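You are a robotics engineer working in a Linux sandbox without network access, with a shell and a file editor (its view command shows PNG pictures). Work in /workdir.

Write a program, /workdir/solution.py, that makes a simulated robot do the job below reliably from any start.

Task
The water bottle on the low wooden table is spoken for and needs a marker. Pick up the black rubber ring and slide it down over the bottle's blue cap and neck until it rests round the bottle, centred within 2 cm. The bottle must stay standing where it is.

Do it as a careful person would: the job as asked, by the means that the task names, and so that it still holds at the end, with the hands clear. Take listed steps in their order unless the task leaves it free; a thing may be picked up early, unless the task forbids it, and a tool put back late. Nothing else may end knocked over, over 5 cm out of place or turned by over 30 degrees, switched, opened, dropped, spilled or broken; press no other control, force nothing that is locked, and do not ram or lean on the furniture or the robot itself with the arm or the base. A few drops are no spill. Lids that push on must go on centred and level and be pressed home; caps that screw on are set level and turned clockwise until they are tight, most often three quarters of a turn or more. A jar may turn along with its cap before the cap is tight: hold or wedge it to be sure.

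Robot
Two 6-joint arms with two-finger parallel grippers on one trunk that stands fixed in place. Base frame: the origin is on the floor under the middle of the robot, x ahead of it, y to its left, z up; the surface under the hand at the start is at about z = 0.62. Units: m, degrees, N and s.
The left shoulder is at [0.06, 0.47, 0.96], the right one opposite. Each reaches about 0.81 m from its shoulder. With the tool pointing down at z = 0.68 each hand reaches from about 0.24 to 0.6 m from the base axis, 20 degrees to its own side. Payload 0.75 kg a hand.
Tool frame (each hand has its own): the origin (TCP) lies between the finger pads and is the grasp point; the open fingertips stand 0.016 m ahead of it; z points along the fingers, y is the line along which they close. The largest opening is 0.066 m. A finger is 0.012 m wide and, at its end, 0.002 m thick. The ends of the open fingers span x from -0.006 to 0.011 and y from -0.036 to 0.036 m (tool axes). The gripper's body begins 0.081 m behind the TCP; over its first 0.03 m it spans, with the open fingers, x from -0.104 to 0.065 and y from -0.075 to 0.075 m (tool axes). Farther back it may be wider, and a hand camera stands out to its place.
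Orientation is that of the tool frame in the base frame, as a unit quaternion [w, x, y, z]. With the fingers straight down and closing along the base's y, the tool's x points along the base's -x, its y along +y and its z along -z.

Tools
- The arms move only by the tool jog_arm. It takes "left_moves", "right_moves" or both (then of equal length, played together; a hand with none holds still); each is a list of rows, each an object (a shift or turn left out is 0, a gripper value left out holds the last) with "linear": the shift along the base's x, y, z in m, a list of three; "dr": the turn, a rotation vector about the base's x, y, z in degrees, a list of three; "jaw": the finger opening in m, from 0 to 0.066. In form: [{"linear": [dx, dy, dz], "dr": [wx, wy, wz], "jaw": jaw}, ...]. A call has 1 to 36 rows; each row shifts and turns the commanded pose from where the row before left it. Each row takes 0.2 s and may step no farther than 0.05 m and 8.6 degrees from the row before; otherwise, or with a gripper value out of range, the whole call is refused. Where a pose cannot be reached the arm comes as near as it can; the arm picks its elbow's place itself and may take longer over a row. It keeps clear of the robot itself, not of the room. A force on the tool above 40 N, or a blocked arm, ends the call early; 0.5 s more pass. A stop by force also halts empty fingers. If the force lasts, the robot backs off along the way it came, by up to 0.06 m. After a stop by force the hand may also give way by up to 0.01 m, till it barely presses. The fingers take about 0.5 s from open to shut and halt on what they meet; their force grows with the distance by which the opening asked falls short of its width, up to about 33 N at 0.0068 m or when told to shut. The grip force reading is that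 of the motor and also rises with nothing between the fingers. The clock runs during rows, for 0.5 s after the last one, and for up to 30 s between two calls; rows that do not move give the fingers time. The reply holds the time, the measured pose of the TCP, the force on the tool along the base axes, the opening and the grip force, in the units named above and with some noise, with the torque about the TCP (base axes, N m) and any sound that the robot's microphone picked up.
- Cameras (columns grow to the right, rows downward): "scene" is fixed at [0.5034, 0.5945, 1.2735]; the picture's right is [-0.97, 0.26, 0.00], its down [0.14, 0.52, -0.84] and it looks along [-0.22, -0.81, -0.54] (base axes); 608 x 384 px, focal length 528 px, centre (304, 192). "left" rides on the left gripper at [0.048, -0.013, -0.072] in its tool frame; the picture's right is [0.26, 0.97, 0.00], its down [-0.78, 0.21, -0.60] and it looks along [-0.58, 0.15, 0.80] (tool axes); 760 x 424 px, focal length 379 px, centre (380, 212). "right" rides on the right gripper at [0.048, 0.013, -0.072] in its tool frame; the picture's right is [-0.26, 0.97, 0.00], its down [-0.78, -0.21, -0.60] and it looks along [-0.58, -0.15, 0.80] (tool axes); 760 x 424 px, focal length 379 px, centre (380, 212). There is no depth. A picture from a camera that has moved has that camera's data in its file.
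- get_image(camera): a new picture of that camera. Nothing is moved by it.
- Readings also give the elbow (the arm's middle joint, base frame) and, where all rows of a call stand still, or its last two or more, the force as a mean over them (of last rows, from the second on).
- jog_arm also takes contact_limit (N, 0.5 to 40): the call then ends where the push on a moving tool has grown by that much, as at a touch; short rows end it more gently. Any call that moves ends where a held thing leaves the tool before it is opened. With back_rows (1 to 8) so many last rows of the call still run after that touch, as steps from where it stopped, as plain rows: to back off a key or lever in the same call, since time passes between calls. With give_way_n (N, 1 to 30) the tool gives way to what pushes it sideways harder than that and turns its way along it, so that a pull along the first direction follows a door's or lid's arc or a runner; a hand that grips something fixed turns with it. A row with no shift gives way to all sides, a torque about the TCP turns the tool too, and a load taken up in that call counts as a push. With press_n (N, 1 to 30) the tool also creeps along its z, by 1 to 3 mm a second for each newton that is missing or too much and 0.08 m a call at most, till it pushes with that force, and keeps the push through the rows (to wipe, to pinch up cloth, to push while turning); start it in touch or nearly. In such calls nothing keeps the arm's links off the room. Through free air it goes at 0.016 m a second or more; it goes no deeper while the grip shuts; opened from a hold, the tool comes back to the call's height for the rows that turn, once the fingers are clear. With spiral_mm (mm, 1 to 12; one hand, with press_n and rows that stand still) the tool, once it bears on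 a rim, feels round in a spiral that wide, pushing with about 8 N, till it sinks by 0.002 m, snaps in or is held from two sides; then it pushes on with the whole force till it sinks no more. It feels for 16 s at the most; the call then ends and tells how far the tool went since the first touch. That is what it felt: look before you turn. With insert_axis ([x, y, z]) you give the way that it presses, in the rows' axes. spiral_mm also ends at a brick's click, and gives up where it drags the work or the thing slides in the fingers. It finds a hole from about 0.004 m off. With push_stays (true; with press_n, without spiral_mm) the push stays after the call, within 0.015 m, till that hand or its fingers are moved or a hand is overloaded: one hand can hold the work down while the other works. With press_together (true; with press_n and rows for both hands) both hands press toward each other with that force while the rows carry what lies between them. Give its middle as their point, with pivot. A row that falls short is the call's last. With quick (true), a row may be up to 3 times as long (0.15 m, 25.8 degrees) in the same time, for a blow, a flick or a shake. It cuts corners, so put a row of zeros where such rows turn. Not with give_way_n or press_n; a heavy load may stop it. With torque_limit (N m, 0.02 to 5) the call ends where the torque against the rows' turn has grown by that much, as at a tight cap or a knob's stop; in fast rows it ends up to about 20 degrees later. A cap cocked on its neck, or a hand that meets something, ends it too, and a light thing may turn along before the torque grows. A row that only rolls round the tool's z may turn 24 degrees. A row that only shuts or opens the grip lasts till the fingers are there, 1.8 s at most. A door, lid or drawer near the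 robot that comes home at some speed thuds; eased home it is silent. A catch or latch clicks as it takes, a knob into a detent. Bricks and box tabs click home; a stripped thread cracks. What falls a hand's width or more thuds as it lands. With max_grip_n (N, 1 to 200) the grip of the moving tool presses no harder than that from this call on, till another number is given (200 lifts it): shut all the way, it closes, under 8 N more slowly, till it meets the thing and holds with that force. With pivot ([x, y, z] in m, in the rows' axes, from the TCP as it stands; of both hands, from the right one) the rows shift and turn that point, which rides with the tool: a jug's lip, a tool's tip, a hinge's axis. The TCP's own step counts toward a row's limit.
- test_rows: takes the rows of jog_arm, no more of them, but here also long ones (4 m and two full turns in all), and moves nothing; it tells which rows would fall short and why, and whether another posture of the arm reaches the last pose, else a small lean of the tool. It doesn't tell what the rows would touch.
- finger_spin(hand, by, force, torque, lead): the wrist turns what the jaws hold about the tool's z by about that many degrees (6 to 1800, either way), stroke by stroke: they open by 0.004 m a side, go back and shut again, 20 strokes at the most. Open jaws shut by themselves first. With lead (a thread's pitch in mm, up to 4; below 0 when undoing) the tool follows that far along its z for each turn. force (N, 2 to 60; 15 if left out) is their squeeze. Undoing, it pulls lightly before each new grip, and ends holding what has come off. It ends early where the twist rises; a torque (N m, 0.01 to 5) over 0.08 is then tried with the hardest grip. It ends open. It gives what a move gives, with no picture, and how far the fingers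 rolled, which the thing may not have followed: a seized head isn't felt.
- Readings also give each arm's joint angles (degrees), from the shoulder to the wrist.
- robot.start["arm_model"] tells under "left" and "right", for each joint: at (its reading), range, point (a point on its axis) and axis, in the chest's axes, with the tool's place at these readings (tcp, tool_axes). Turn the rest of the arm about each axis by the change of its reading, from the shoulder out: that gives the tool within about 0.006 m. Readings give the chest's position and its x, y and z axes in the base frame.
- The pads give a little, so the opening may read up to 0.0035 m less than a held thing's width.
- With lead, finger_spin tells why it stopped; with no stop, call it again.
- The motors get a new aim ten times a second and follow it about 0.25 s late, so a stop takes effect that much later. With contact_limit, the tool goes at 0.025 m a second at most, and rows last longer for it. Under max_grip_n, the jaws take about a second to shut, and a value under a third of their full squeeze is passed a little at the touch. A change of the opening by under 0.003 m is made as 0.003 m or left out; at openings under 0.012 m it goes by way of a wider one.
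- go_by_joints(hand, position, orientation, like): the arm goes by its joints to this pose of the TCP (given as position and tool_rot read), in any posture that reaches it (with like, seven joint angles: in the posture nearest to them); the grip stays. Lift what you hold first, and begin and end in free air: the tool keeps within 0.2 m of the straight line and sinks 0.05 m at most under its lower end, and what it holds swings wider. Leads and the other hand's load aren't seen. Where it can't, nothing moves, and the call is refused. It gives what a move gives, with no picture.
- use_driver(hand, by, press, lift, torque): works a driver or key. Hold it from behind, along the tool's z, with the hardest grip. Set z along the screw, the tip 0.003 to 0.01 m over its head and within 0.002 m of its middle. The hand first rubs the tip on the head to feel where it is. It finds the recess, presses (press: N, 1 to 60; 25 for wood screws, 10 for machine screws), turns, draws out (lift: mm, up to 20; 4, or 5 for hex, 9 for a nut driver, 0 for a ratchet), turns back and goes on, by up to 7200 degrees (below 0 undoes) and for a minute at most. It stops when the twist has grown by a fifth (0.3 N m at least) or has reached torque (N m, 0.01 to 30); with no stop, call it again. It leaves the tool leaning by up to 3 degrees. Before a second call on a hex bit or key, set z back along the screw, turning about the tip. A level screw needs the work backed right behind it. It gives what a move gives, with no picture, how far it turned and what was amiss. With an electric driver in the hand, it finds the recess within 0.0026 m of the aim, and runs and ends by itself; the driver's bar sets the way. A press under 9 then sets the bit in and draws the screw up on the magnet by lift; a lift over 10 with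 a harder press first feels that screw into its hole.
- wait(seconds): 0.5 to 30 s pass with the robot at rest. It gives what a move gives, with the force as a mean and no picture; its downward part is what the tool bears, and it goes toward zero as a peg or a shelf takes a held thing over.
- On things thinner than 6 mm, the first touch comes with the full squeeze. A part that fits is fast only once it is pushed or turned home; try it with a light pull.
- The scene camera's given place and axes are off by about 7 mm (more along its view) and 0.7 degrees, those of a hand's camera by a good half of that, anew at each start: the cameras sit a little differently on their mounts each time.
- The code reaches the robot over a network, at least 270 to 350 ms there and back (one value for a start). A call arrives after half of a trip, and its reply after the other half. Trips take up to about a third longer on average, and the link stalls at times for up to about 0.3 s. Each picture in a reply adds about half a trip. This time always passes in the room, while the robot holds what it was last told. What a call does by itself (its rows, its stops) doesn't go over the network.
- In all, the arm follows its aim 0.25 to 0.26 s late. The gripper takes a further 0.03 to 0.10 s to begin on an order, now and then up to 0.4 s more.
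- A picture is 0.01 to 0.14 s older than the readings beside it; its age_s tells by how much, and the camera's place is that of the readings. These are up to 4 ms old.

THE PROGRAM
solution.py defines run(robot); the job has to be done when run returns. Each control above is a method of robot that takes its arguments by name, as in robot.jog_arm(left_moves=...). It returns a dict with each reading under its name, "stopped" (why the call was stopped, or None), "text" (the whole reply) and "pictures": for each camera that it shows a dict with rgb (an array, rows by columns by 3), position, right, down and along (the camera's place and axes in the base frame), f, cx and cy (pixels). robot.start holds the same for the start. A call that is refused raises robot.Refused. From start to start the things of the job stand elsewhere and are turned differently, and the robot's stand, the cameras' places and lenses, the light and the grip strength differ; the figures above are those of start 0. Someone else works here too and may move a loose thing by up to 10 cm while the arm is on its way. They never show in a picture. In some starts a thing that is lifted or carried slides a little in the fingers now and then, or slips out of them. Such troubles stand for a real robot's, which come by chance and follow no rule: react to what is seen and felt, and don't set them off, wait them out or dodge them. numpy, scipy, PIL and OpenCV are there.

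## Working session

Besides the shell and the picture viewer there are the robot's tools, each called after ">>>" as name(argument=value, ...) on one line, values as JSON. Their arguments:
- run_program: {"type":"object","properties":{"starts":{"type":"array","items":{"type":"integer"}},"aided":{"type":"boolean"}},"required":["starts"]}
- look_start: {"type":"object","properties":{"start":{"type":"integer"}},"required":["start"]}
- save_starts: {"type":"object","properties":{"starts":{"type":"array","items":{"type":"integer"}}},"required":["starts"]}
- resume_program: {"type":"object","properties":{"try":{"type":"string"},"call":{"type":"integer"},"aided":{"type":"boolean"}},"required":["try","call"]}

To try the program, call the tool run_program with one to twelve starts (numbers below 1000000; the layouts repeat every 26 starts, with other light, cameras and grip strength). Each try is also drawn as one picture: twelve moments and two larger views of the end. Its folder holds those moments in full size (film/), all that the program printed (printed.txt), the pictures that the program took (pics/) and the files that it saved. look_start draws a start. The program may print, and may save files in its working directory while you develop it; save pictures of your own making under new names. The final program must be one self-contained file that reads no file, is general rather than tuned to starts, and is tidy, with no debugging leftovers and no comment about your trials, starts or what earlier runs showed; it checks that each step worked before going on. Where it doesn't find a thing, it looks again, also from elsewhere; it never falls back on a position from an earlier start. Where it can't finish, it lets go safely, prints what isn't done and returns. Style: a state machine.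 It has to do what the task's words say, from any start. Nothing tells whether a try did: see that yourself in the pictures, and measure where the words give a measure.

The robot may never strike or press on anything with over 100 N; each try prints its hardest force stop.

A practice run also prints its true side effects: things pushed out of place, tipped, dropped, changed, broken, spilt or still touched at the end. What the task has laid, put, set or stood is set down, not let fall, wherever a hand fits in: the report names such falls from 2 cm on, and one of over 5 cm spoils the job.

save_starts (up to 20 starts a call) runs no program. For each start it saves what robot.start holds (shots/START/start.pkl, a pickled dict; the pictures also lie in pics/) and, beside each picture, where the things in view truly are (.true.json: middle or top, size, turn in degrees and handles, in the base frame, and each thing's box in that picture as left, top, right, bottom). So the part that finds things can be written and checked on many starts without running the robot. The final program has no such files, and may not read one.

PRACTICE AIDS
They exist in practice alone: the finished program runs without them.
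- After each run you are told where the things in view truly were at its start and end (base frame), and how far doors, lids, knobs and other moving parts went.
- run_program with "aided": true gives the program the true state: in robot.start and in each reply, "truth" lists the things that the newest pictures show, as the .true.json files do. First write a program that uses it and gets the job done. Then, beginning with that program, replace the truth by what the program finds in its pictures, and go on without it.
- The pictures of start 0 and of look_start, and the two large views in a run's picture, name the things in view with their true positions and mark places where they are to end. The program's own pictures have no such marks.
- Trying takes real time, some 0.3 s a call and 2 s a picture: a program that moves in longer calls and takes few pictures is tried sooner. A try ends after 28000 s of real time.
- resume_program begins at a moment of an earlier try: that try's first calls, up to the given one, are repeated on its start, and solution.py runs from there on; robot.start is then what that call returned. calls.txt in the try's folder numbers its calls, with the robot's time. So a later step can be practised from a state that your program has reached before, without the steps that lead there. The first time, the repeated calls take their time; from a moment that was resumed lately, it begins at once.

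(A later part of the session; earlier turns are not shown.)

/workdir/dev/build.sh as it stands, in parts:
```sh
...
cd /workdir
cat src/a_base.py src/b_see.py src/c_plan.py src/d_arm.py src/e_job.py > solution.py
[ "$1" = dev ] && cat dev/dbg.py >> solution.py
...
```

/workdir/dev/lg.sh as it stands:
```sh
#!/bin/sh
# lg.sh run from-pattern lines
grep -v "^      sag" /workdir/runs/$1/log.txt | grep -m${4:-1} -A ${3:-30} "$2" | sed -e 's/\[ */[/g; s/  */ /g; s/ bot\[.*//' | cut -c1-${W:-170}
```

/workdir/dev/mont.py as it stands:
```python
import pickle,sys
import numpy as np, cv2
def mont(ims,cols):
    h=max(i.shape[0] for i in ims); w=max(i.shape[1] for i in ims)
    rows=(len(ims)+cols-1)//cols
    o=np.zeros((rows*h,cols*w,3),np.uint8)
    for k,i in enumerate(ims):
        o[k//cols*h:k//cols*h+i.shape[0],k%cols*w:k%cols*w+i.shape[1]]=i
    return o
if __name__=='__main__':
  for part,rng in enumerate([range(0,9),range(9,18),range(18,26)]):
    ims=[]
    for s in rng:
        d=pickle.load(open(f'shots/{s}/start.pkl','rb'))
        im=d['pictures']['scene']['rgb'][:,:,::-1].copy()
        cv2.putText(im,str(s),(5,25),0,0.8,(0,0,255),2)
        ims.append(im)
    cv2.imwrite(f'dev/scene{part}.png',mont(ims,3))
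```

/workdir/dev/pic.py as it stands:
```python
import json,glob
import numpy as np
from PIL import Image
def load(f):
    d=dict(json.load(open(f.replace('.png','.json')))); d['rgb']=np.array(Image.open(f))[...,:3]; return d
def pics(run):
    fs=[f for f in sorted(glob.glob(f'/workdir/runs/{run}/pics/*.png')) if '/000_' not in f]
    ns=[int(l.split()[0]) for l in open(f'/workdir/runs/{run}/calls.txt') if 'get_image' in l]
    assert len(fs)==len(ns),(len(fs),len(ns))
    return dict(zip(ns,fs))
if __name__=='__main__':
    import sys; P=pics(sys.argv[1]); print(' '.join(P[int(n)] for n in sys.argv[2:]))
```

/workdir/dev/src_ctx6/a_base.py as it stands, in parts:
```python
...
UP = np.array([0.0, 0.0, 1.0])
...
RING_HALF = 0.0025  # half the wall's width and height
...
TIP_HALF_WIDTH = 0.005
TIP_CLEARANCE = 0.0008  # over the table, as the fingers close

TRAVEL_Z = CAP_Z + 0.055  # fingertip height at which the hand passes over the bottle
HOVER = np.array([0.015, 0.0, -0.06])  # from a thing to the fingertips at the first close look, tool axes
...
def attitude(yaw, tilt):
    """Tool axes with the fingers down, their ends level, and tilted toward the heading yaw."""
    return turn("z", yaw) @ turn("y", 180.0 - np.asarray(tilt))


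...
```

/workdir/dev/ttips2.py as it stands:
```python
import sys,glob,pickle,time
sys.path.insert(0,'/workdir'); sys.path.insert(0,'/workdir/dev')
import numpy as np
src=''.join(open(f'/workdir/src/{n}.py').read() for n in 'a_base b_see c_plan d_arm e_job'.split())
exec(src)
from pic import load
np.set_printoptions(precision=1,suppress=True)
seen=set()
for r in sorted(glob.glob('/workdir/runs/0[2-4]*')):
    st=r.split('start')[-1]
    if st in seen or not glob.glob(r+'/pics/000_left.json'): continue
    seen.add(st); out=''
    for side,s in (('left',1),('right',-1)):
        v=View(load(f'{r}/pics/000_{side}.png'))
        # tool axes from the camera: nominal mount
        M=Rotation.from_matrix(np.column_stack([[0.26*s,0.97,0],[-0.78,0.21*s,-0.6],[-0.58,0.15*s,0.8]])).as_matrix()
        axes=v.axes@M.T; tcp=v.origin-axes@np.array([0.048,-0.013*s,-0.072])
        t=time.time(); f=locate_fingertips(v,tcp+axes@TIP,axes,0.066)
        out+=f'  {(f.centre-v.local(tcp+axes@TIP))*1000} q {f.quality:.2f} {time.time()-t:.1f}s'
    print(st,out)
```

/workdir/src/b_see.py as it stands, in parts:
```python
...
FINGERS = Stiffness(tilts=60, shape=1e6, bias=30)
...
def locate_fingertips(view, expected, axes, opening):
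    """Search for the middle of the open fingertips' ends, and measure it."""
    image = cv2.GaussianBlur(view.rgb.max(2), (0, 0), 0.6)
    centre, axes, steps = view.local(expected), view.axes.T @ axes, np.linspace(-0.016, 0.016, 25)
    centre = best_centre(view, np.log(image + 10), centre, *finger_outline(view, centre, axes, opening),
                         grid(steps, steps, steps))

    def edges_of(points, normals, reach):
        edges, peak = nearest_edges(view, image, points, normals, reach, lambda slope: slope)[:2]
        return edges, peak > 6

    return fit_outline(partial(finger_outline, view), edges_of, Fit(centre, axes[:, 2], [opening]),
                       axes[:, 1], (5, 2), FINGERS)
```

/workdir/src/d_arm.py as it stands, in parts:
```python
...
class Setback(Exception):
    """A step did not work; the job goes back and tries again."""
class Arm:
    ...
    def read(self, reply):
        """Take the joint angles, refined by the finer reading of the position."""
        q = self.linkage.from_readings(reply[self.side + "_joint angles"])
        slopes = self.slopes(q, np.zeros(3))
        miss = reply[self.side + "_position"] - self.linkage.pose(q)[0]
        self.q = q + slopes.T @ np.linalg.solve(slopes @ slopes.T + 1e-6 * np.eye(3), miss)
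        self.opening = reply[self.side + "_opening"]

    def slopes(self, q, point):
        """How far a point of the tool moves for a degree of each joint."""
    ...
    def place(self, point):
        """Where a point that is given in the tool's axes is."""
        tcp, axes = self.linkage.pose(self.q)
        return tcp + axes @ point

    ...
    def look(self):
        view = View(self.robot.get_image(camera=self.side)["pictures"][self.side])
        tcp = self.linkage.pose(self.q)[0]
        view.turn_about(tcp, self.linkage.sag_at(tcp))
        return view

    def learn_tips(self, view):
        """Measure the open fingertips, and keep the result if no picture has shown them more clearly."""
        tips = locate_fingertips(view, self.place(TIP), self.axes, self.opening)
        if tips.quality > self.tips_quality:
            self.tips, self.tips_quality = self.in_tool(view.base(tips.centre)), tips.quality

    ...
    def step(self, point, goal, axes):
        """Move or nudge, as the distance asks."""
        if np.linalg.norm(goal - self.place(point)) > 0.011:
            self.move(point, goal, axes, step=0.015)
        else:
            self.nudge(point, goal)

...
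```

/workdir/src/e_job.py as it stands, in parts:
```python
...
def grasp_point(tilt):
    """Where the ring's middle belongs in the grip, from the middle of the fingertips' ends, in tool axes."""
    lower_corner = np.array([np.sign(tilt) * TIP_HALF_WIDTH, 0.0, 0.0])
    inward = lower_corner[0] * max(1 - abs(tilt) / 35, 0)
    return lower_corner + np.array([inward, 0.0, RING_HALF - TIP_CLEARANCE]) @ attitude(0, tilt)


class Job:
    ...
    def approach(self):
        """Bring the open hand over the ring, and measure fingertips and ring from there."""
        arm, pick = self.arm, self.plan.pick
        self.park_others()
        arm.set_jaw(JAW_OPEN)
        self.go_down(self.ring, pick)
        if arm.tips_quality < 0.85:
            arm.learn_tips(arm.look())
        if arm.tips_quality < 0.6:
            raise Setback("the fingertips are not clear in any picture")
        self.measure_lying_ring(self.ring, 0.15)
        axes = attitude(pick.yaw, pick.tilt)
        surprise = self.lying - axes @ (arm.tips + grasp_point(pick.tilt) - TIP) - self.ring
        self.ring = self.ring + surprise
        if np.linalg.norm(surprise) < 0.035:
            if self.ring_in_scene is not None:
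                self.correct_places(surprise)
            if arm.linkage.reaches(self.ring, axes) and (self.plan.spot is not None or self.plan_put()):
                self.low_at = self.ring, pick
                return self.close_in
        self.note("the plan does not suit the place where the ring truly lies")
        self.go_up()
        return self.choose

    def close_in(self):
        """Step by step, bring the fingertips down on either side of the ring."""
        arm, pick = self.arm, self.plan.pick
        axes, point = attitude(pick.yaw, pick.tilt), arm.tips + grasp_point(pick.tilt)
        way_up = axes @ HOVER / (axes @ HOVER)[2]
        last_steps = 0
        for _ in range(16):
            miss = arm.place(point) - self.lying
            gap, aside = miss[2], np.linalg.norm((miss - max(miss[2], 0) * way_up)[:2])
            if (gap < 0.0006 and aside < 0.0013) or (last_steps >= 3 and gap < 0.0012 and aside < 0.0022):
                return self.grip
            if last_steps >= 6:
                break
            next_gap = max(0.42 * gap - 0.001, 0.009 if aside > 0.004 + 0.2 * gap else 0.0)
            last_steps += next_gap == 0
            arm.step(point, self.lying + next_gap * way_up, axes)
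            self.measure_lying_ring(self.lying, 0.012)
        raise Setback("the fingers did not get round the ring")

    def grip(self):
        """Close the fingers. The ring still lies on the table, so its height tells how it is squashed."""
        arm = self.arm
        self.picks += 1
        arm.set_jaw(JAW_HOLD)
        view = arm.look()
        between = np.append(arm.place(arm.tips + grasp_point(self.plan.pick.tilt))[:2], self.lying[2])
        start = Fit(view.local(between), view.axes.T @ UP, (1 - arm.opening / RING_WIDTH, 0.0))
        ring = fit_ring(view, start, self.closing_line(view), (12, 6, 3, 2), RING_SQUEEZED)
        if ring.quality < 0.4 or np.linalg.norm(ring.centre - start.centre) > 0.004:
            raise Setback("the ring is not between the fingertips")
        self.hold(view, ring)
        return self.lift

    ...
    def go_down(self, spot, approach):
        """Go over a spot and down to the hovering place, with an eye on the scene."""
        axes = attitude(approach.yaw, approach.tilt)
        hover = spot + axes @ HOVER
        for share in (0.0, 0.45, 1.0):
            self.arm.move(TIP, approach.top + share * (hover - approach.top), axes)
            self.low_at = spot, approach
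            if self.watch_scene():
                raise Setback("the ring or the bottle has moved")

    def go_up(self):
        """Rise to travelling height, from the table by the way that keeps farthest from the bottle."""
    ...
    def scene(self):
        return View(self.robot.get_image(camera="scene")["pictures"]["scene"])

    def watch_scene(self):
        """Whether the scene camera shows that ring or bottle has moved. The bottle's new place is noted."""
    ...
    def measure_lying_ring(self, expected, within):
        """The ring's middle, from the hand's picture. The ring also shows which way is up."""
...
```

```bash
cd /workdir; for r in 040_start26 040_start27 040_start33; do echo "### $r"; grep -v "^      sag" runs/$r/log.txt | awk '/== close_in/{exit} {print}' | sed -e 's/\[ */[/g; s/  */ /g; s/ bot\[.*//; s/array//g; s/np.float64//g' | cut -c1-260 | grep -v " mv "; done
```

```text
### 040_start26
 tips #0 [1.9 -17.36 104.3 ] base [313.44 159.76 1034.32] n [-0.09 0.62] sh 0.066 sl 3.8 q 1.00 ring[0.362, 0.0, 0.623] t0
 tips #0 [-3.19 -15.37 107.11] base [389.5 -154.22 930.81] n [-0.67 -0.7 ] sh 0.066 sl 3.8 q 1.00 ring[0.362, 0.0, 0.623] t0
== survey #0 t=0.0 ring[0.362, 0.0, 0.623] t0
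== choose #1 t=0.0 ring[0.362, 0.0, 0.623] t0
 plan [364.5 13.5 622.5] [513.04 25.09 845. ] Plan(cost=(5.280937225916238), side='left', pick=Approach(cost=(1.0149240047886092), yaw=(-26.304140048270284), tilt=(22.5), top=([0.33, 0.03, 0.9 ])), spot=None, put=Approach(cost=(4.266013221127629), yaw=(-44.488
== approach #1 t=0.0 ring[0.362, 0.0, 0.623] t0
 jaw (0.05,) 0.0499 0.1 ring[0.362, 0.0, 0.623] t0
 ring #10 [-23.64 -44.71 168.04] base [364.16 -2.92 610.65] n [2.23 -2. ] sh -0.000 sl 0.0 q 0.54 ring[0.362, 0.0, 0.623] t0
Setback: the plan does not suit the place where the ring truly lies.
 offset [4.07 -20.56 -3.8 ]
== choose #12 t=23.7 ring[0.362, 0.0, 0.623] t0
 plan [368.57 -7.06 618.7 ] [517.11 4.52 845. ] Plan(cost=(8.387386743938496), side='right', pick=Approach(cost=(1.7537141035720378), yaw=(86.32291961580947), tilt=(27.5), top=([0.37, -0.05, 0.9 ])), spot=None, put=Approach(cost=(6.633672640366457), yaw=(46.07
== approach #12 t=23.7 ring[0.362, 0.0, 0.623] t0
 jaw (0.05,) 0.0499 0.0 ring[0.362, 0.0, 0.623] t0
 ring #22 [8.7 -30.77 169.39] base [364.77 4.09 616.39] n [-2.91 0.03] sh 0.000 sl -0.0 q 1.00 ring[0.362, 0.0, 0.623] t0
 offset [-5.89 -11.73 0.6 ]
### 040_start27
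 tips #0 [-4.91 -14.01 101.87] base [330.42 119.77 1021.44] n [-0.46 0.69] sh 0.066 sl 3.8 q 1.00 ring[0.355, -0.058, 0.623] t0
 tips #0 [0.54 -17.02 98.99] base [267.78 -96.69 1039.87] n [-0.15 -0.73] sh 0.066 sl 3.8 q 1.00 ring[0.355, -0.058, 0.623] t0
== survey #0 t=0.0 ring[0.355, -0.058, 0.623] t0
== choose #1 t=0.0 ring[0.355, -0.058, 0.623] t0
 plan [333. -55.5 622.5] [502.3 62.03 845. ] Plan(cost=(4.7604159172270535), side='left', pick=Approach(cost=(1.9826381394492751), yaw=(-62.56506161931071), tilt=(20.0), top=([0.32, -0.02, 0.9 ])), spot=None, put=Approach(cost=(2.777777777777778), yaw=(-42.700
== approach #1 t=0.0 ring[0.355, -0.058, 0.623] t0
 jaw (0.05,) 0.05 0.1 ring[0.355, -0.058, 0.623] t0
 ring #10 [-3.66 -33.23 132.55] base [318.71 -36.94 638.3 ] n [0.17 0.09] sh -0.000 sl 0.0 q 0.09 ring[0.355, -0.058, 0.623] t0
 ring #10 [4.07 -19.57 176.19] base [352.22 -65.76 624.28] n [0.42 1.59] sh 0.000 sl 0.0 q 1.00 ring[0.355, -0.058, 0.623] t0
Setback: the plan does not suit the place where the ring truly lies.
 offset [24.97 -6.74 0.83]
== choose #12 t=27.5 ring[0.355, -0.058, 0.623] t0
 plan [357.97 -62.24 623.33] [527.27 55.29 845. ] Plan(cost=(7.362877407665788), side='left', pick=Approach(cost=(3.02259962988801), yaw=(-60.77493429316813), tilt=(25.0), top=([0.34, -0.03, 0.9 ])), spot=None, put=Approach(cost=(4.340277777777779), yaw=(-41.6
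== approach #12 t=27.5 ring[0.355, -0.058, 0.623] t0
 jaw (0.05,) 0.05 0.1 ring[0.355, -0.058, 0.623] t0
 ring #20 [-5.22 -33. 159.46] base [353.07 -64.41 624.23] n [-0.01 0.05] sh 0.000 sl 0.0 q 1.00 ring[0.355, -0.058, 0.623] t0
 offset [25.55 -7.42 2.01]
### 040_start33
 tips #0 [-5.13 -15.21 97.54] base [421.16 308.17 989. ] n [-0.6 0.73] sh 0.066 sl 3.8 q 1.00 ring[0.418, 0.02, 0.623] t0
 tips #0 [1.99 -16.25 101.66] base [286.69 -15.38 1029.71] n [-0.23 -1.04] sh 0.066 sl 3.8 q 1.00 ring[0.418, 0.02, 0.623] t0
== survey #0 t=0.0 ring[0.418, 0.02, 0.623] t0
== choose #1 t=0.0 ring[0.418, 0.02, 0.623] t0
 plan [403.5 31.5 622.5] [308.14 201.2 845. ] Plan(cost=(1.0831011920111702), side='left', pick=Approach(cost=(0.3886567475667255), yaw=(-51.926543335593664), tilt=(10.0), top=([0.39, 0.05, 0.9 ])), spot=None, put=Approach(cost=(0.6944444444444445), yaw=(-47.2
== approach #1 t=0.0 ring[0.418, 0.02, 0.623] t0
 jaw (0.05,) 0.05 0.0 ring[0.418, 0.02, 0.623] t0
 ring #10 [-2.52 -37.99 135.75] base [390.19 45.19 636.45] n [0.13 -0.26] sh -0.000 sl -0.0 q 0.06 ring[0.418, 0.02, 0.623] t0
 ring #10 [-11.92 -21.12 171.94] base [414.07 14.27 623.94] n [-0.7 0.88] sh 0.000 sl -0.0 q 1.00 ring[0.418, 0.02, 0.623] t0
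Setback: the plan does not suit the place where the ring truly lies.
 offset [16.89 -14.92 -2.26]
== choose #12 t=25.6 ring[0.418, 0.02, 0.623] t0
 plan [420.39 16.58 620.24] [325.03 186.27 845. ] Plan(cost=(3.335490964734146), side='left', pick=Approach(cost=(3.335490964734146), yaw=(-201.5214209079625), tilt=(-22.5), top=([0.41, 0.02, 0.9 ])), spot=None, put=Approach(cost=(0.0), yaw=(-46.95121294326694
== approach #12 t=25.6 ring[0.418, 0.02, 0.623] t0
 jaw (0.05,) 0.05 0.2 ring[0.418, 0.02, 0.623] t0
 ring #21 [-5.34 -37.39 151.43] base [416.34 20.09 624.49] n [0.32 0.41] sh -0.000 sl -0.0 q 1.00 ring[0.418, 0.02, 0.623] t0
 offset [12.8 -17.65 -0.5 ]
```

```bash
cd /workdir; rm -rf dev/src_ctx7; cp -r src dev/src_ctx7; python3 - <<'E'
import re
def sub(f,a,b):
    s=open(f).read(); assert s.count(a)==1,(f,a,s.count(a)); open(f,'w').write(s.replace(a,b))
sub('src/b_see.py','np.linspace(-0.016, 0.016, 25)','np.linspace(-0.019, 0.019, 29)')
sub('src/b_see.py','axes[:, 1], (5, 2), FINGERS)','axes[:, 1], (8, 5, 3, 2), FINGERS)')
sub('src/d_arm.py','''        self.opening = reply[self.side + "_opening"]
''','''        self.opening = reply[self.side + "_opening"]
        self.push = reply[self.side + "_ft_force"][2]  # upward on the tool, with the joints' friction
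''')
sub('src/e_job.py','''        if arm.tips_quality < 0.85:
            arm.learn_tips(arm.look())
        if arm.tips_quality < 0.6:
''','''        if arm.tips_quality < 0.8:
''')
sub('src/e_job.py','''            self.low_at = spot, approach
            if self.watch_scene():
''','''            self.low_at = spot, approach
            if self.arm.tips_quality < 0.9 and self.held is None:
                self.arm.learn_tips(self.arm.look())
            if self.watch_scene():
''')
sub('src/e_job.py','''        """Go over a spot and down to the hovering place, with an eye on the scene."""''',
'''        """Go over a spot and down to the hovering place, with an eye on the scene and on the fingertips."""''')
old=open('src/e_job.py').read()
a=old.index('    def close_in(self):'); b=old.index('    def grip(self):')
new='''    def close_in(self):
        """Step by step, bring the fingertips down on either side of the ring. If they touch the table, aim higher."""
        arm, pick = self.arm, self.plan.pick
        axes, point = attitude(pick.yaw, pick.tilt), arm.tips + grasp_point(pick.tilt)
        way_up = axes @ HOVER / (axes @ HOVER)[2]
        last_steps, higher, free_push = 0, 0.0, arm.push
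        for _ in range(24):
            miss = arm.place(point) - self.lying - higher * UP
            gap, aside = miss[2], np.linalg.norm((miss - max(miss[2], 0) * way_up)[:2])
            next_gap = max(0.42 * gap - 0.001, 0.009 if aside > 0.004 + 0.2 * gap else 0.0)
            if gap > 0.005:
                free_push = max(free_push, arm.push)
            elif arm.push > free_push + TOUCH_FORCE:
                last_steps, higher, next_gap = 0, higher + gap + TIP_CLEARANCE, 0.006
            elif (gap < 0.0006 and aside < 0.0013) or (last_steps >= 3 and gap < 0.0012 and aside < 0.0022):
                return self.grip
            if last_steps >= 6 or higher > RING_HALF + TIP_CLEARANCE:
                break
            last_steps += next_gap == 0
            arm.step(point, self.lying + higher * UP + next_gap * way_up, axes)
            self.measure_lying_ring(self.lying, 0.012)
        raise Setback("the fingers did not get round the ring")

'''
open('src/e_job.py','w').write(old[:a]+new+old[b:])
sub('src/a_base.py','''TIP_CLEARANCE = 0.0008  # over the table, as the fingers close
''','''TIP_CLEARANCE = 0.001  # over the table, as the fingers close
TOUCH_FORCE = 3.0  # N, beyond what friction shows in free air
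''')
E
sh dev/build.sh dev; rm -f log.txt; python3 dev/ttips2.py | awk '{print}' | grep -E "q 0\.[0-8]"
```

```text
15   [ 3.1 -2.7 -0.4] q 0.86 0.2s  [ 0.1 -1.4  1.9] q 1.00 0.2s
21   [-0.9 -2.7  8.1] q 1.00 0.2s  [-0.7  1.1  5.7] q 0.88 0.2s
34   [ 3.6 -3.4  1.8] q 0.85 0.2s  [-1.6  0.7  9.9] q 1.00 0.2s
```

>>> run_program(starts=[37,38,39,40,41,42,43,44,45,47,48,49])

```text
start 37: the program ran to its end; ended at 145 s after 88 calls; force stops 0; side effects: none; picture: runs/041_start37/film.png
truly, at the start (base frame, m): rubber sealing ring middle [0.346, 0.005, 0.623], turned 155.0 degrees; water bottle middle [0.42, 0.41, 0.733], turned 156.0 degrees; copper washer middle [0.46, -0.076, 0.622], turned 90.0 degrees
truly, at the end (base frame, m): rubber sealing ring middle [0.421, 0.41, 0.849], turned -154.0 degrees; water bottle middle [0.42, 0.41, 0.733], turned 157.0 degrees; napkin middle [0.399, 0.9, 0.622], its own corners [[0.529, 0.839, 0.621], [0.527, 0.845, 0.622], [0.521, 0.841, 0.623], [0.519, 0.837, 0.624]], 26% lying open
   plan left c1.1 yaw -58 tilt 10.0 spot None
   RELEASE miss [0.71 0.04 0.15] seatings 3 q [-10.04  21.03 106.58   1.69  46.57  -3.1 ]
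   SEATED [ 1.26  0.26 -0.94] in tool [-1.09  0.42  1.08] normal [-3.02  1.74] q 0.84 
The ring rests on the cap, 1 mm off the bottle's axis and 3 degrees off level. Its hole is narrower than the cap, so it has not gone down the neck.
end 88 143.9

start 38: the program ran to its end; ended at 152 s after 101 calls; force stops 0; side effects: none; picture: runs/041_start38/film.png
truly, at the start (base frame, m): rubber sealing ring middle [0.4, 0.089, 0.623], turned 18.0 degrees; water bottle middle [0.324, 0.18, 0.733], turned 28.0 degrees
truly, at the end (base frame, m): rubber sealing ring middle [0.325, 0.179, 0.849], turned -10.0 degrees; water bottle middle [0.324, 0.18, 0.733], turned 28.0 degrees
   plan left c2.1 yaw -18 tilt -5.0 spot None
   RELEASE miss [ 0.08 -0.18  0.18] seatings 4 q [-48.7   34.51  86.29   2.3   67.97  -3.8 ]
   SEATED [ 1.08 -1.43 -0.73] in tool [-1.88 -0.22  0.41] normal [-5.55  1.41] q 0.93 
The ring rests on the cap, 2 mm off the bottle's axis and 6 degrees off level. Its hole is narrower than the cap, so it has not gone down the neck.
end 101 151.2

start 39: the program ran to its end; ended at 117 s after 73 calls; force stops 0; side effects: none; picture: runs/041_start39/film.png
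truly, at the start (base frame, m): rubber sealing ring middle [0.466, -0.159, 0.623], turned 102.0 degrees; water bottle middle [0.332, -0.001, 0.733], turned 84.0 degrees
truly, at the end (base frame, m): rubber sealing ring middle [0.333, -0.002, 0.849], turned 129.0 degrees; water bottle middle [0.332, -0.001, 0.733], turned 84.0 degrees
   plan right c0.1 yaw 36 tilt 2.5 spot None
   RELEASE miss [ 0.27 -0.24  1.32] seatings 2 q [61.15 55.85 47.25 -1.42 74.97  2.3 ]
   SEATED [ 0.3  -1.12  0.06] in tool [ 0.81 -0.84 -0.  ] normal [-1.23 -4.4 ] q 0.59 
The ring rests on the cap, 1 mm off the bottle's axis and 5 degrees off level. Its hole is narrower than the cap, so it has not gone down the neck.
end 73 116.3

start 40: the program ran to its end; ended at 133 s after 81 calls; force stops 0; side effects: none; picture: runs/041_start40/film.png
truly, at the start (base frame, m): rubber sealing ring middle [0.307, -0.035, 0.623], turned -121.0 degrees; water bottle middle [0.496, 0.101, 0.733], turned 123.0 degrees; copper washer middle [0.46, -0.131, 0.622], turned 90.0 degrees
truly, at the end (base frame, m): rubber sealing ring middle [0.497, 0.1, 0.849], turned -76.0 degrees; water bottle middle [0.496, 0.101, 0.733], turned 124.0 degrees
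   plan left c2.1 yaw -78 tilt 12.5 spot None
   RELEASE miss [ 0.32 -0.08  0.59] seatings 3 q [-39.27  55.75  47.69  -0.99  69.59  -2.  ]
   SEATED [ 0.86 -0.93 -1.03] in tool [-1.08 -0.23  1.2 ] normal [-1.35  0.04] q 0.99 
The ring rests on the cap, 1 mm off the bottle's axis and 1 degrees off level. Its hole is narrower than the cap, so it has not gone down the neck.
end 81 132.2

start 41: the program ran to its end; ended at 246 s after 150 calls; force stops 0; side effects: none; picture: runs/041_start41/film.png
truly, at the start (base frame, m): rubber sealing ring middle [0.495, -0.051, 0.623], turned 39.0 degrees; water bottle middle [0.393, 0.293, 0.733], turned -33.0 degrees
truly, at the end (base frame, m): rubber sealing ring middle [0.394, 0.292, 0.849], turned 109.0 degrees; water bottle middle [0.393, 0.293, 0.733], turned -33.0 degrees
   plan right c8.0 yaw 42 tilt 25.0 spot [0.31 0.03 0.62]
   plan left c0.0 yaw -45 tilt -2.5 spot None
   RELEASE miss [-0.12 -0.52  1.34] seatings 4 q [-28.24  29.16  93.89   0.48  62.36  -2.  ]
   SEATED [ 0.22 -0.59 -0.64] in tool [-0.52 -0.43  0.59] normal [-7.   -2.38] q 0.94 
The ring rests on the cap, 1 mm off the bottle's axis and 7 degrees off level. Its hole is narrower than the cap, so it has not gone down the neck.
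end 150 245.2

start 42: the program ran to its end; ended at 162 s after 98 calls; force stops 0; side effects: none; picture: runs/041_start42/film.png
truly, at the start (base frame, m): rubber sealing ring middle [0.408, -0.172, 0.623], turned 77.0 degrees; water bottle middle [0.457, 0.088, 0.733], turned -121.0 degrees; copper washer middle [0.46, -0.238, 0.622], turned 90.0 degrees
truly, at the end (base frame, m): rubber sealing ring middle [0.457, 0.087, 0.849], turned 49.0 degrees; water bottle middle [0.457, 0.088, 0.733], turned -121.0 degrees; napkin middle [0.399, 0.95, 0.622], its own corners [[0.529, 0.889, 0.621], [0.527, 0.895, 0.622], [0.521, 0.891, 0.623], [0.519, 0.887, 0.624]], 26% lying open
   plan right c12.1 yaw -66 tilt -37.5 spot None
   RELEASE miss [-0.23  0.47  0.46] seatings 2 q [ 48.03  65.27  39.13  30.31  45.93 122.6 ]
   SEATED [-0.98 -0.22 -0.15] in tool [-0.26 -0.98 -0.07] normal [-1.15 -0.93] q 0.73 
The ring rests on the cap, 1 mm off the bottle's axis and 1 degrees off level. Its hole is narrower than the cap, so it has not gone down the neck.
end 98 161.0

start 43: the program ran to its end; ended at 185 s after 109 calls; force stops 0; side effects: none; picture: runs/041_start43/film.png
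truly, at the start (base frame, m): rubber sealing ring middle [0.402, -0.145, 0.623], turned 146.0 degrees; water bottle middle [0.505, 0.045, 0.733], turned 61.0 degrees
truly, at the end (base frame, m): rubber sealing ring middle [0.503, 0.048, 0.847], turned -141.0 degrees; water bottle middle [0.505, 0.045, 0.733], turned 62.0 degrees
   plan right c7.9 yaw 44 tilt -2.5 spot [ 0.31 -0.03  0.62]
   plan left c3.5 yaw -93 tilt 17.5 spot None
   RELEASE miss [-0.31  0.21 -0.39] seatings 2 q [-41.09  59.52  41.    -6.9   63.5    2.  ]
   SEATED [-3.62  2.2  -3.44] in tool [ 4.93 -0.83  2.18] normal [ 32.44 -18.94] q 0.73 
The ring rests on the cap, 4 mm off the bottle's axis and 41 degrees off level. Its hole is narrower than the cap, so it has not gone down the neck.
end 109 183.9

start 44: the program ran to its end; ended at 114 s after 68 calls; force stops 0; side effects: none; picture: runs/041_start44/film.png
truly, at the start (base frame, m): rubber sealing ring middle [0.384, 0.006, 0.623], turned -58.0 degrees; water bottle middle [0.557, 0.182, 0.733], turned 25.0 degrees
truly, at the end (base frame, m): rubber sealing ring middle [0.559, 0.181, 0.849], turned -33.0 degrees; water bottle middle [0.557, 0.182, 0.733], turned 25.0 degrees; napkin middle [0.399, 0.8, 0.622], its own corners [[0.529, 0.739, 0.621], [0.527, 0.745, 0.622], [0.521, 0.741, 0.623], [0.519, 0.737, 0.624]], 26% lying open
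   plan left c2.0 yaw -54 tilt 15.0 spot None
   RELEASE miss [ 0.32 -0.3   0.31] seatings 2 q [-31.25  53.15  53.17   3.72  61.18  -2.4 ]
   SEATED [ 1.05 -1.46 -0.97] in tool [-1.38 -0.74  1.3 ] normal [-11.15  -1.57] q 0.92 
The ring rests on the cap, 2 mm off the bottle's axis and 11 degrees off level. Its hole is narrower than the cap, so it has not gone down the neck.
end 68 113.1

start 45: the program ran to its end; ended at 133 s after 79 calls; force stops 0; side effects: none; picture: runs/041_start45/film.png
truly, at the start (base frame, m): rubber sealing ring middle [0.439, -0.006, 0.623], turned 52.0 degrees; water bottle middle [0.343, 0.124, 0.733], turned -100.0 degrees; copper washer middle [0.41, -0.255, 0.622], turned 90.0 degrees
truly, at the end (base frame, m): rubber sealing ring middle [0.343, 0.125, 0.849], turned 50.0 degrees; water bottle middle [0.343, 0.124, 0.733], turned -100.0 degrees
   plan right c10.1 yaw 66 tilt 27.5 spot None
   RELEASE miss [ 0.12 -0.37 -0.63] seatings 2 q [64.31 62.01 39.25  1.5  50.78  0.9 ]
   SEATED [-0.41  1.11 -1.3 ] in tool [-0.13  0.86  1.53] normal [-0.35  1.56] q 0.66 
The ring rests on the cap, 1 mm off the bottle's axis and 2 degrees off level. Its hole is narrower than the cap, so it has not gone down the neck.
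end 79 132.2

start 47: the program ran to its end; ended at 156 s after 88 calls; force stops 0; side effects: none; picture: runs/041_start47/film.png
truly, at the start (base frame, m): rubber sealing ring middle [0.388, -0.031, 0.623], turned -102.0 degrees; water bottle middle [0.448, -0.099, 0.733], turned -148.0 degrees
truly, at the end (base frame, m): rubber sealing ring middle [0.448, -0.1, 0.849], turned -65.0 degrees; water bottle middle [0.448, -0.099, 0.733], turned -148.0 degrees
   plan right c1.6 yaw 10 tilt 10.0 spot None
Setback: the bottle is not where it was.
   RELEASE miss [-0.5  -0.17 -1.17] seatings 2 q [43.33 49.35 59.01  1.31 65.2  -0.4 ]
   SEATED [-0.57 -0.95 -1.44] in tool [ 1.24 -0.3   1.3 ] normal [ 2.94 -1.08] q 0.66 
The ring rests on the cap, 1 mm off the bottle's axis and 3 degrees off level. Its hole is narrower than the cap, so it has not gone down the neck.
end 88 155.4

start 48: the program ran to its end; ended at 138 s after 73 calls; force stops 0; side effects: none; picture: runs/041_start48/film.png
truly, at the start (base frame, m): rubber sealing ring middle [0.38, 0.047, 0.623], turned -119.0 degrees; water bottle middle [0.474, 0.005, 0.733], turned 8.0 degrees; copper washer middle [0.446, 0.3, 0.622], turned -90.0 degrees
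truly, at the end (base frame, m): rubber sealing ring middle [0.476, 0.006, 0.848], turned -169.0 degrees; water bottle middle [0.474, 0.005, 0.733], turned 8.0 degrees; napkin middle [0.351, -0.8, 0.622], its own corners [[0.221, -0.739, 0.621], [0.223, -0.745, 0.622], [0.229, -0.741, 0.623], [0.231, -0.737, 0.624]], 26% lying open
   plan left c7.3 yaw -204 tilt -22.5 spot None
   RELEASE miss [ 0.04 -0.18  0.09] seatings 2 q [ -44.46   56.93   49.79  -12.69   53.3  -140.8 ]
   SEATED [ 1.47  0.35 -1.23] in tool [-0.56 -1.47  1.14] normal [ -1.31 -11.36] q 0.81 
The ring rests on the cap, 2 mm off the bottle's axis and 12 degrees off level. Its hole is narrower than the cap, so it has not gone down the neck.
end 73 137.6

start 49: the program ran to its end; ended at 116 s after 70 calls; force stops 0; side effects: none; picture: runs/041_start49/film.png
truly, at the start (base frame, m): rubber sealing ring middle [0.365, 0.075, 0.623], turned 25.0 degrees; water bottle middle [0.303, 0.319, 0.733], turned 91.0 degrees; copper washer middle [0.41, -0.051, 0.622], turned 90.0 degrees
truly, at the end (base frame, m): rubber sealing ring middle [0.305, 0.318, 0.848], turned 44.0 degrees; water bottle middle [0.303, 0.319, 0.733], turned 91.0 degrees; napkin middle [0.349, 0.9, 0.622], its own corners [[0.479, 0.839, 0.621], [0.477, 0.845, 0.622], [0.471, 0.841, 0.623], [0.469, 0.837, 0.624]], 26% lying open
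   plan left c0.0 yaw -53 tilt 0.0 spot None
   RELEASE miss [-0.01 -0.2   0.62] seatings 2 q [-33.39  12.89 117.94   3.55  50.05  -5.  ]
   SEATED [ 1.81 -0.52 -1.23] in tool [-1.85  0.46  1.18] normal [-15.38  -0.51] q 0.88 
The ring rests on the cap, 2 mm off the bottle's axis and 16 degrees off level. Its hole is narrower than the cap, so it has not gone down the neck.
end 70 115.2
```

```bash
cd /workdir; ls runs | tail -13; W=200 sh dev/lg.sh 041_start43 "== carry" 80 | grep -v " mv "; echo; W=200 sh dev/lg.sh 041_start47 "== survey" 90 | grep -v " mv \|step"
```

```text
040_start83
041_start37
041_start38
041_start39
041_start40
041_start41
041_start42
041_start43
041_start44
041_start45
041_start47
041_start48
041_start49
== carry #65 t=111.5 
 ring #68 [5.86 -22.01 101.66] base [495.28 69.15 904.09] n [-0.78 1.72] sh 0.284 sl 4.3 q 0.94 
 CAP #68 [3.19 -63.05 150.65] base [506.36 54.54 842.81] n [-0.27 0.81] sh -0.140 sl -8.0 q 0.58 
== lower #68 t=116.7 
 ring #70 [5.85 -22.01 101.66] base [501.97 45.65 885.93] n [0.07 0.27] sh 0.283 sl 4.3 q 0.94 
 CAP #70 [19.01 -57.58 125.32] base [505.2 55.72 842.5 ] n [0.67 0.42] sh 0.447 sl 25.6 q 0.37 
 ring #72 [5.85 -22.01 101.66] base [511.64 41.96 868.15] n [0.15 0.03] sh 0.284 sl 4.3 q 0.94 
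 CAP #72 [16.72 -48.56 107.65] base [506.37 55.37 842.63] n [0.68 -0.23] sh -0.162 sl -9.3 q 0.31 
== sight #72 t=121.9 
 ring #75 [5.86 -22.02 101.66] base [480.88 72.56 859.31] n [-0.75 0.29] sh 0.286 sl 4.4 q 0.90 
 CAP #75 [8.38 -16.46 138.86] base [510.95 57.83 842.01] n [0. 0.] sh -0.141 sl -8.1 q 0.41 
 ring #77 [5.86 -22.01 101.66] base [510.56 53.09 858.58] n [-0.31 0.23] sh 0.285 sl 4.5 q 0.94 
 CAP #77 [7.66 -36.79 109.03] base [508.55 55.11 842.22] n [0. 0.] sh 0.465 sl 26.6 q 0.57 
 sighted [508.74 55.32 846.5 ]
== centre #77 t=129.8 
== seat_ring #83 t=138.3 
 ring #85 [5.85 -21.98 101.66] base [508.7 54.66 846.44] n [-0.01 0.03] sh 0.280 sl 4.6 q 0.64 
== sight #86 t=142.5 
 ring #88 [5.83 -21.98 101.66] base [484.28 72.74 859.3 ] n [-0.63 0.75] sh 0.283 sl 4.5 q 0.88 
 CAP #88 [5.36 -17.86 136.57] base [510.51 56.96 842.03] n [0. 0.] sh -0.159 sl -9.1 q 0.45 
 ring #91 [5.83 -21.96 101.66] base [512.07 50.69 857.01] n [-0.23 0.17] sh 0.283 sl 4.5 q 0.94 
 CAP #91 [8.46 -37.16 106.07] base [508.01 54.89 842.06] n [0. -0.] sh -0.162 sl -9.3 q 0.52 
 sighted [508.42 55.22 846.36]
== centre #91 t=149.3 
== seat_ring #96 t=156.9 
 ring #98 [5.83 -21.96 101.66] base [508.45 55.78 846.51] n [-0.02 0.14] sh 0.283 sl 4.3 q 0.69 
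 RELEASE miss [-0.31 0.21 -0.39] seatings 2 q [-41.09 59.52 41. -6.9 63.5 2. ]
== release #98 t=158.4 
 jaw (0.029599999999999998,) 0.03 0.8 
 jaw (0.0331,) 0.0331 0.8 
 jaw (0.036199999999999996,) 0.036 0.0 
 jaw (0.039299999999999995,) 0.0391 0.0 
 jaw (0.05,) 0.0502 0.1 
== verify #103 t=168.5 
 SEATED [-3.62 2.2 -3.44] in tool [4.93 -0.83 2.18] normal [32.44 -18.94] q 0.73 
The ring rests on the cap, 4 mm off the bottle's axis and 41 degrees off level. Its hole is narrower than the cap, so it has not gone down the neck.
== withdraw #106 t=172.7 
end 109 183.9 

== survey #0 t=0.0 
== choose #4 t=13.5 
== search #4 t=13.5 
 jaw (0.066,) 0.066 0.1 
== choose #7 t=23.4 
 plan [372. -22.5 622.5] [460.03 -127.75 845. ] Plan(cost=np.float64(1.6151642854479467), side='right', pick=Approach(cost=np.float64(0.920719841003502), yaw=np.float64(10.138772210633682), tilt=np.fl
== approach #7 t=23.4 
 jaw (0.05,) 0.05 0.0 
 ring #17 [-6.79 -29.85 167.38] base [383.78 -34.41 617.25] n [1.03 -0.45] sh 0.000 sl 0.0 q 1.00 
 offset [17.29 -8.2 0.31]
== close_in #17 t=49.6 
 ring #19 [-3.29 -27.37 122.01] base [384.67 -34.23 618.74] n [0.39 -0.04] sh 0.000 sl 0.0 q 1.00 
 ring #21 [-4.65 -21.85 107.7 ] base [385.01 -34.03 618.85] n [0.04 0.18] sh 0.000 sl 0.0 q 0.97 
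 ring #23 [-5. -18.92 101.89] base [385.05 -33.83 618.88] n [0.02 0. ] sh 0.000 sl 0.0 q 0.91 
 ring #25 [-5.48 -18.85 99.84] base [385.25 -33.76 618.68] n [-0.09 -0.01] sh 0.000 sl 0.0 q 0.91 
== grip #25 t=59.4 
 jaw (0.0265,) 0.0252 2.3 
 ring #27 [-5.88 -19.17 99.64] base [385.86 -34.22 618.69] n [-0. -0.02] sh 0.290 sl -1.2 q 0.84 
== lift #27 t=62.0 
 ring #31 [-5.87 -19.13 99.64] base [361.67 -38.43 897.01] n [0.15 0.35] sh 0.290 sl -1.5 q 0.94 
== carry #31 t=69.5 
 ring #34 [-5.87 -19.13 99.64] base [457.12 -151.45 902.27] n [0.25 -0.53] sh 0.290 sl -1.7 q 0.94 
 CAP #34 [37.78 -56.7 152.82] base [448.79 -103.14 841.1 ] n [-0.02 -0.06] sh 0.349 sl 20.0 q 0.69 
Setback: the bottle is not where it was.
== recover #34 t=73.5 
 ring #35 [-5.87 -19.12 99.64] base [457.11 -151.47 902.28] n [0.28 -0.46] sh 0.290 sl -1.7 q 0.95 
== lift #35 t=73.5 
 ring #36 [-5.87 -19.12 99.64] base [457.11 -151.47 902.28] n [0.28 -0.46] sh 0.290 sl -1.6 q 0.94 
== carry #36 t=73.5 
 ring #39 [-5.87 -19.12 99.64] base [429.42 -122.18 899.73] n [-0.13 0.34] sh 0.291 sl -1.6 q 0.93 
 CAP #39 [-1.56 -43.16 159.15] base [449.16 -103.53 841.43] n [-0.11 0.06] sh 0.285 sl 16.3 q 0.42 
== lower #39 t=77.6 
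 ring #41 [-5.87 -19.13 99.64] base [450.21 -89.76 886.11] n [-0.11 0.06] sh 0.290 sl -1.6 q 0.94 
 CAP #41 [-19.08 -56.47 124.24] base [448.51 -103.37 841.53] n [-0.27 0.56] sh 0.261 sl 15.0 q 0.38 
 ring #43 [-5.87 -19.13 99.64] base [458.16 -86.35 867.34] n [0.2 -0.08] sh 0.290 sl -1.6 q 0.94 
 CAP #43 [-17.13 -49.13 105.12] base [448.2 -103.21 841.39] n [0.31 -0.02] sh 0.251 sl 14.4 q 0.31 
== sight #43 t=83.2 
 ring #45 [-5.87 -19.12 99.64] base [425.32 -119.1 857.97] n [-0.2 -0.01] sh 0.291 sl -1.6 q 0.89 
 CAP #45 [-4.1 -11.03 131.56] base [449.22 -103.02 841.92] n [0. -0.] sh 0.272 sl 15.6 q 0.48 
 ring #47 [-5.87 -19.13 99.64] base [451.55 -96.04 855.94] n [-0.25 -0.16] sh 0.290 sl -1.5 q 0.91 
 CAP #47 [-11.06 -33.17 104.47] base [448.3 -102.95 842.18] n [0. -0.] sh 0.243 sl 13.9 q 0.58 
 sighted [448.49 -102.97 846.43]
== centre #47 t=89.8 
== seat_ring #54 t=99.7 
 ring #57 [-5.89 -19.11 99.64] base [448.48 -102.19 847.58] n [0.76 0.93] sh 0.295 sl -1.6 q 0.63 
== sight #58 t=104.8 
 ring #60 [-5.86 -19.12 99.64] base [428. -118.71 858.88] n [0.6 0.54] sh 0.290 sl -1.5 q 0.89 
 CAP #60 [-2.95 -13.12 129.78] base [448.68 -103. 842.19] n [0. -0.] sh 0.261 sl 15.0 q 0.45 
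 ring #62 [-5.86 -19.13 99.64] base [451.81 -96.43 857.99] n [0.61 0.77] sh 0.289 sl -1.5 q 0.94 
 CAP #62 [-10.72 -34.8 106.69] base [448.55 -102.97 841.69] n [0. -0.] sh 0.267 sl 15.3 q 0.59 
 sighted [448.58 -102.98 846.1 ]
== centre #62 t=109.9 
```

View /workdir/runs/041_start43/film.png

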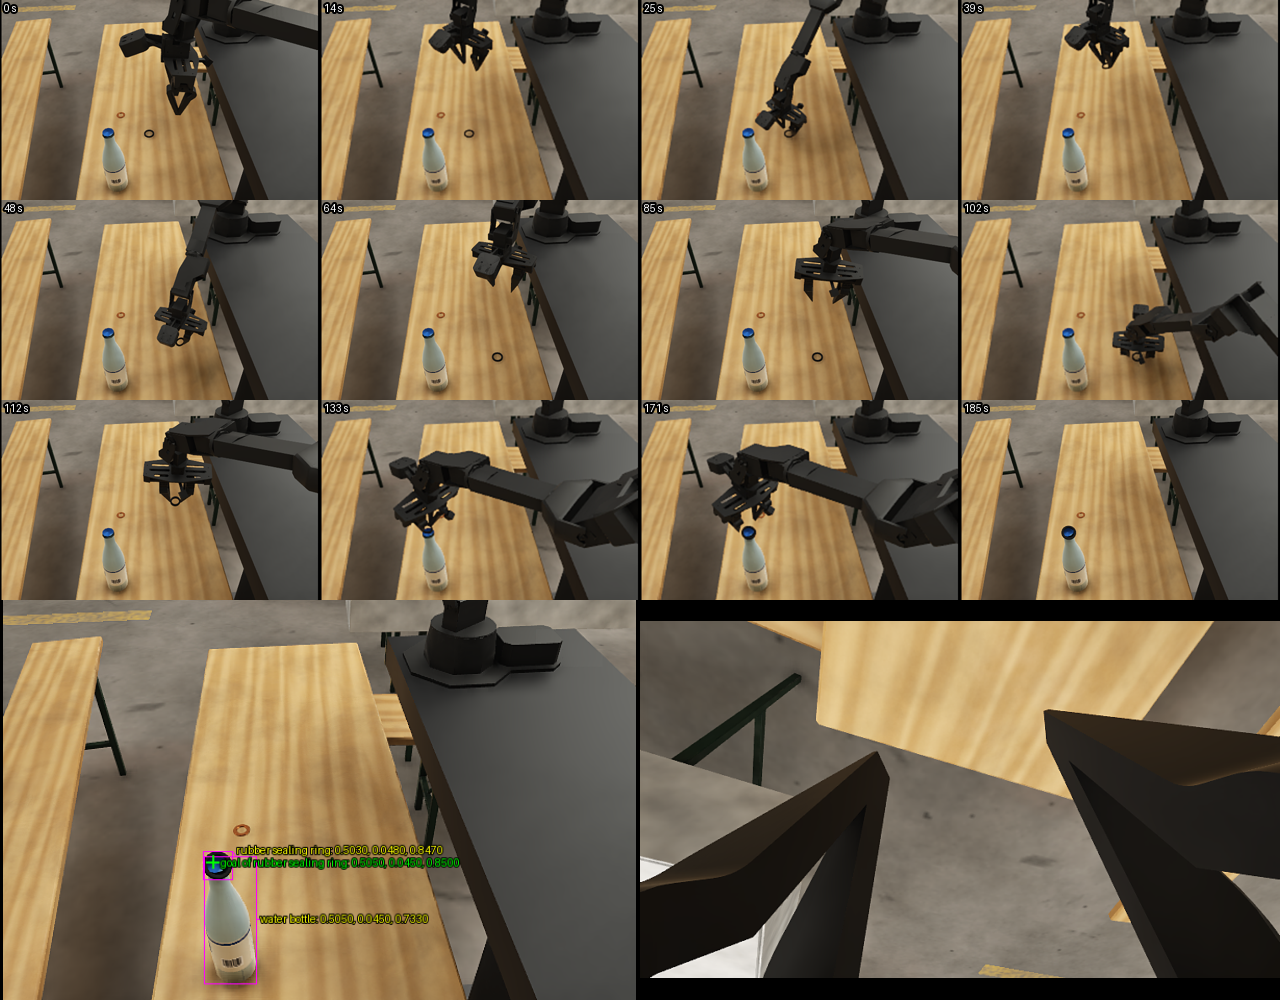

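```bash
cd /workdir; cat dev/crop.py; python3 dev/crop.py 041_start43 400,130 88 91 98 106; W=220 sh dev/lg.sh 041_start43 "== centre #91" 22 | sed -e 's/load.*F/F/'
```

```text
import sys,cv2,numpy as np
sys.path.insert(0,'/workdir/dev')
from pic import pics
from mont import mont
run=sys.argv[1]; cx,cy=map(int,sys.argv[2].split(',')); P=pics(run); ims=[]
for n in sys.argv[3:]:
    im=cv2.imread(P[int(n)])[max(cy-110,0):cy+90,cx-100:cx+100]
    im=np.clip(255*(im/255.)**0.6,0,255).astype(np.uint8)
    im=cv2.resize(im,None,fx=2.5,fy=2.5,interpolation=cv2.INTER_CUBIC); cv2.putText(im,n,(5,20),0,0.7,(0,0,255),2); ims.append(im)
cv2.imwrite('/workdir/dev/m.png',mont(ims,3))
== centre #91 t=149.3 
 mv #92 l n1 to [512.97 45.81 862.05] err [0.71 -0.98 -2.58] dq [-0.03 0.46 -0.38 0.01 -0.08 -0.4 ] F [18.9, -17.4, -3.0] e0.61 op 25.4
 mv #93 l n1 to [511.47 47.22 857.63] err [-0. -0.52 -1.02] dq [-0.07 0.07 0.09 0.09 -0.25 -0.3 ] F [16.0, -13.7, 0.3] e0.63 op 25.4
 mv #94 l n1 to [511.15 47.74 856.83] err [0.25 -0.54 0.82] dq [-0.02 0.01 -0.15 0.01 0.01 0. ] F [15.6, -12.2, -0.3] e0.64 op 25.4
 mv #95 l n1 to [509.95 49.3 856.51] err [-1.09 1.1 -2.41] dq [0.05 0.17 0.05 -0.11 0.33 0.1 ] F [23.9, -22.4, -2.1] e0.65 op 25.4
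 mv #96 l n1 to [510.51 48.95 855.93] err [-0.21 0.28 -1.91] dq [-0. -0.07 0.51 0. -0.52 0. ] F [-2.8, 3.1, -4.4] e0.66 op 25.4
== seat_ring #96 t=156.9 
 mv #97 l n1 to [510.11 49.16 853.53] err [-0.29 0.11 -1.38] dq [-0.02 -0.07 0.41 -0. -0.4 -0. ] F [15.9, -13.6, 4.5] e0.68 op 25.4
 ring #98 [5.83 -21.96 101.66] base [508.45 55.78 846.51] n [-0.02 0.14] sh 0.283 sl 4.3 q 0.69 
 RELEASE miss [-0.31 0.21 -0.39] seatings 2 q [-41.09 59.52 41. -6.9 63.5 2. ]
== release #98 t=158.4 
 jaw (0.029599999999999998,) 0.03 0.8 
 jaw (0.0331,) 0.0331 0.8 
 jaw (0.036199999999999996,) 0.036 0.0 
 jaw (0.039299999999999995,) 0.0391 0.0 
 jaw (0.05,) 0.0502 0.1 
== verify #103 t=168.5 
 mv #104 l n5 to [509.07 50.39 874.43] err [0.61 -0.2 0.99] dq [0. 0.01 -0.19 0.07 0.04 0.32] F [-0.7, -0.2, -9.1] e0.60 op 50.2
 SEATED [-3.62 2.2 -3.44] in tool [4.93 -0.83 2.18] normal [32.44 -18.94] q 0.73 
The ring rests on the cap, 4 mm off the bottle's axis and 41 degrees off level. Its hole is narrower than the cap, so it has not gone down the neck.
== withdraw #106 t=172.7 
 mv #107 l n4 to [510.23 49.97 901.73] err [1.11 -0.4 1.72] dq [0.02 0.1 -0.49 0.08 0.18 -0.17] F [-0.1, 1.4, -9.0] e0.42 op 50.2
 mv #108 l n32 to [330.42 839.75 978.68] err [0.32 -0.33 8.7 ] dq [0. -0.5 -0.89 -0.12 0.98 -0.16] F [-9.8, -16.9, -5.9] e1.73 op 50.2
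```

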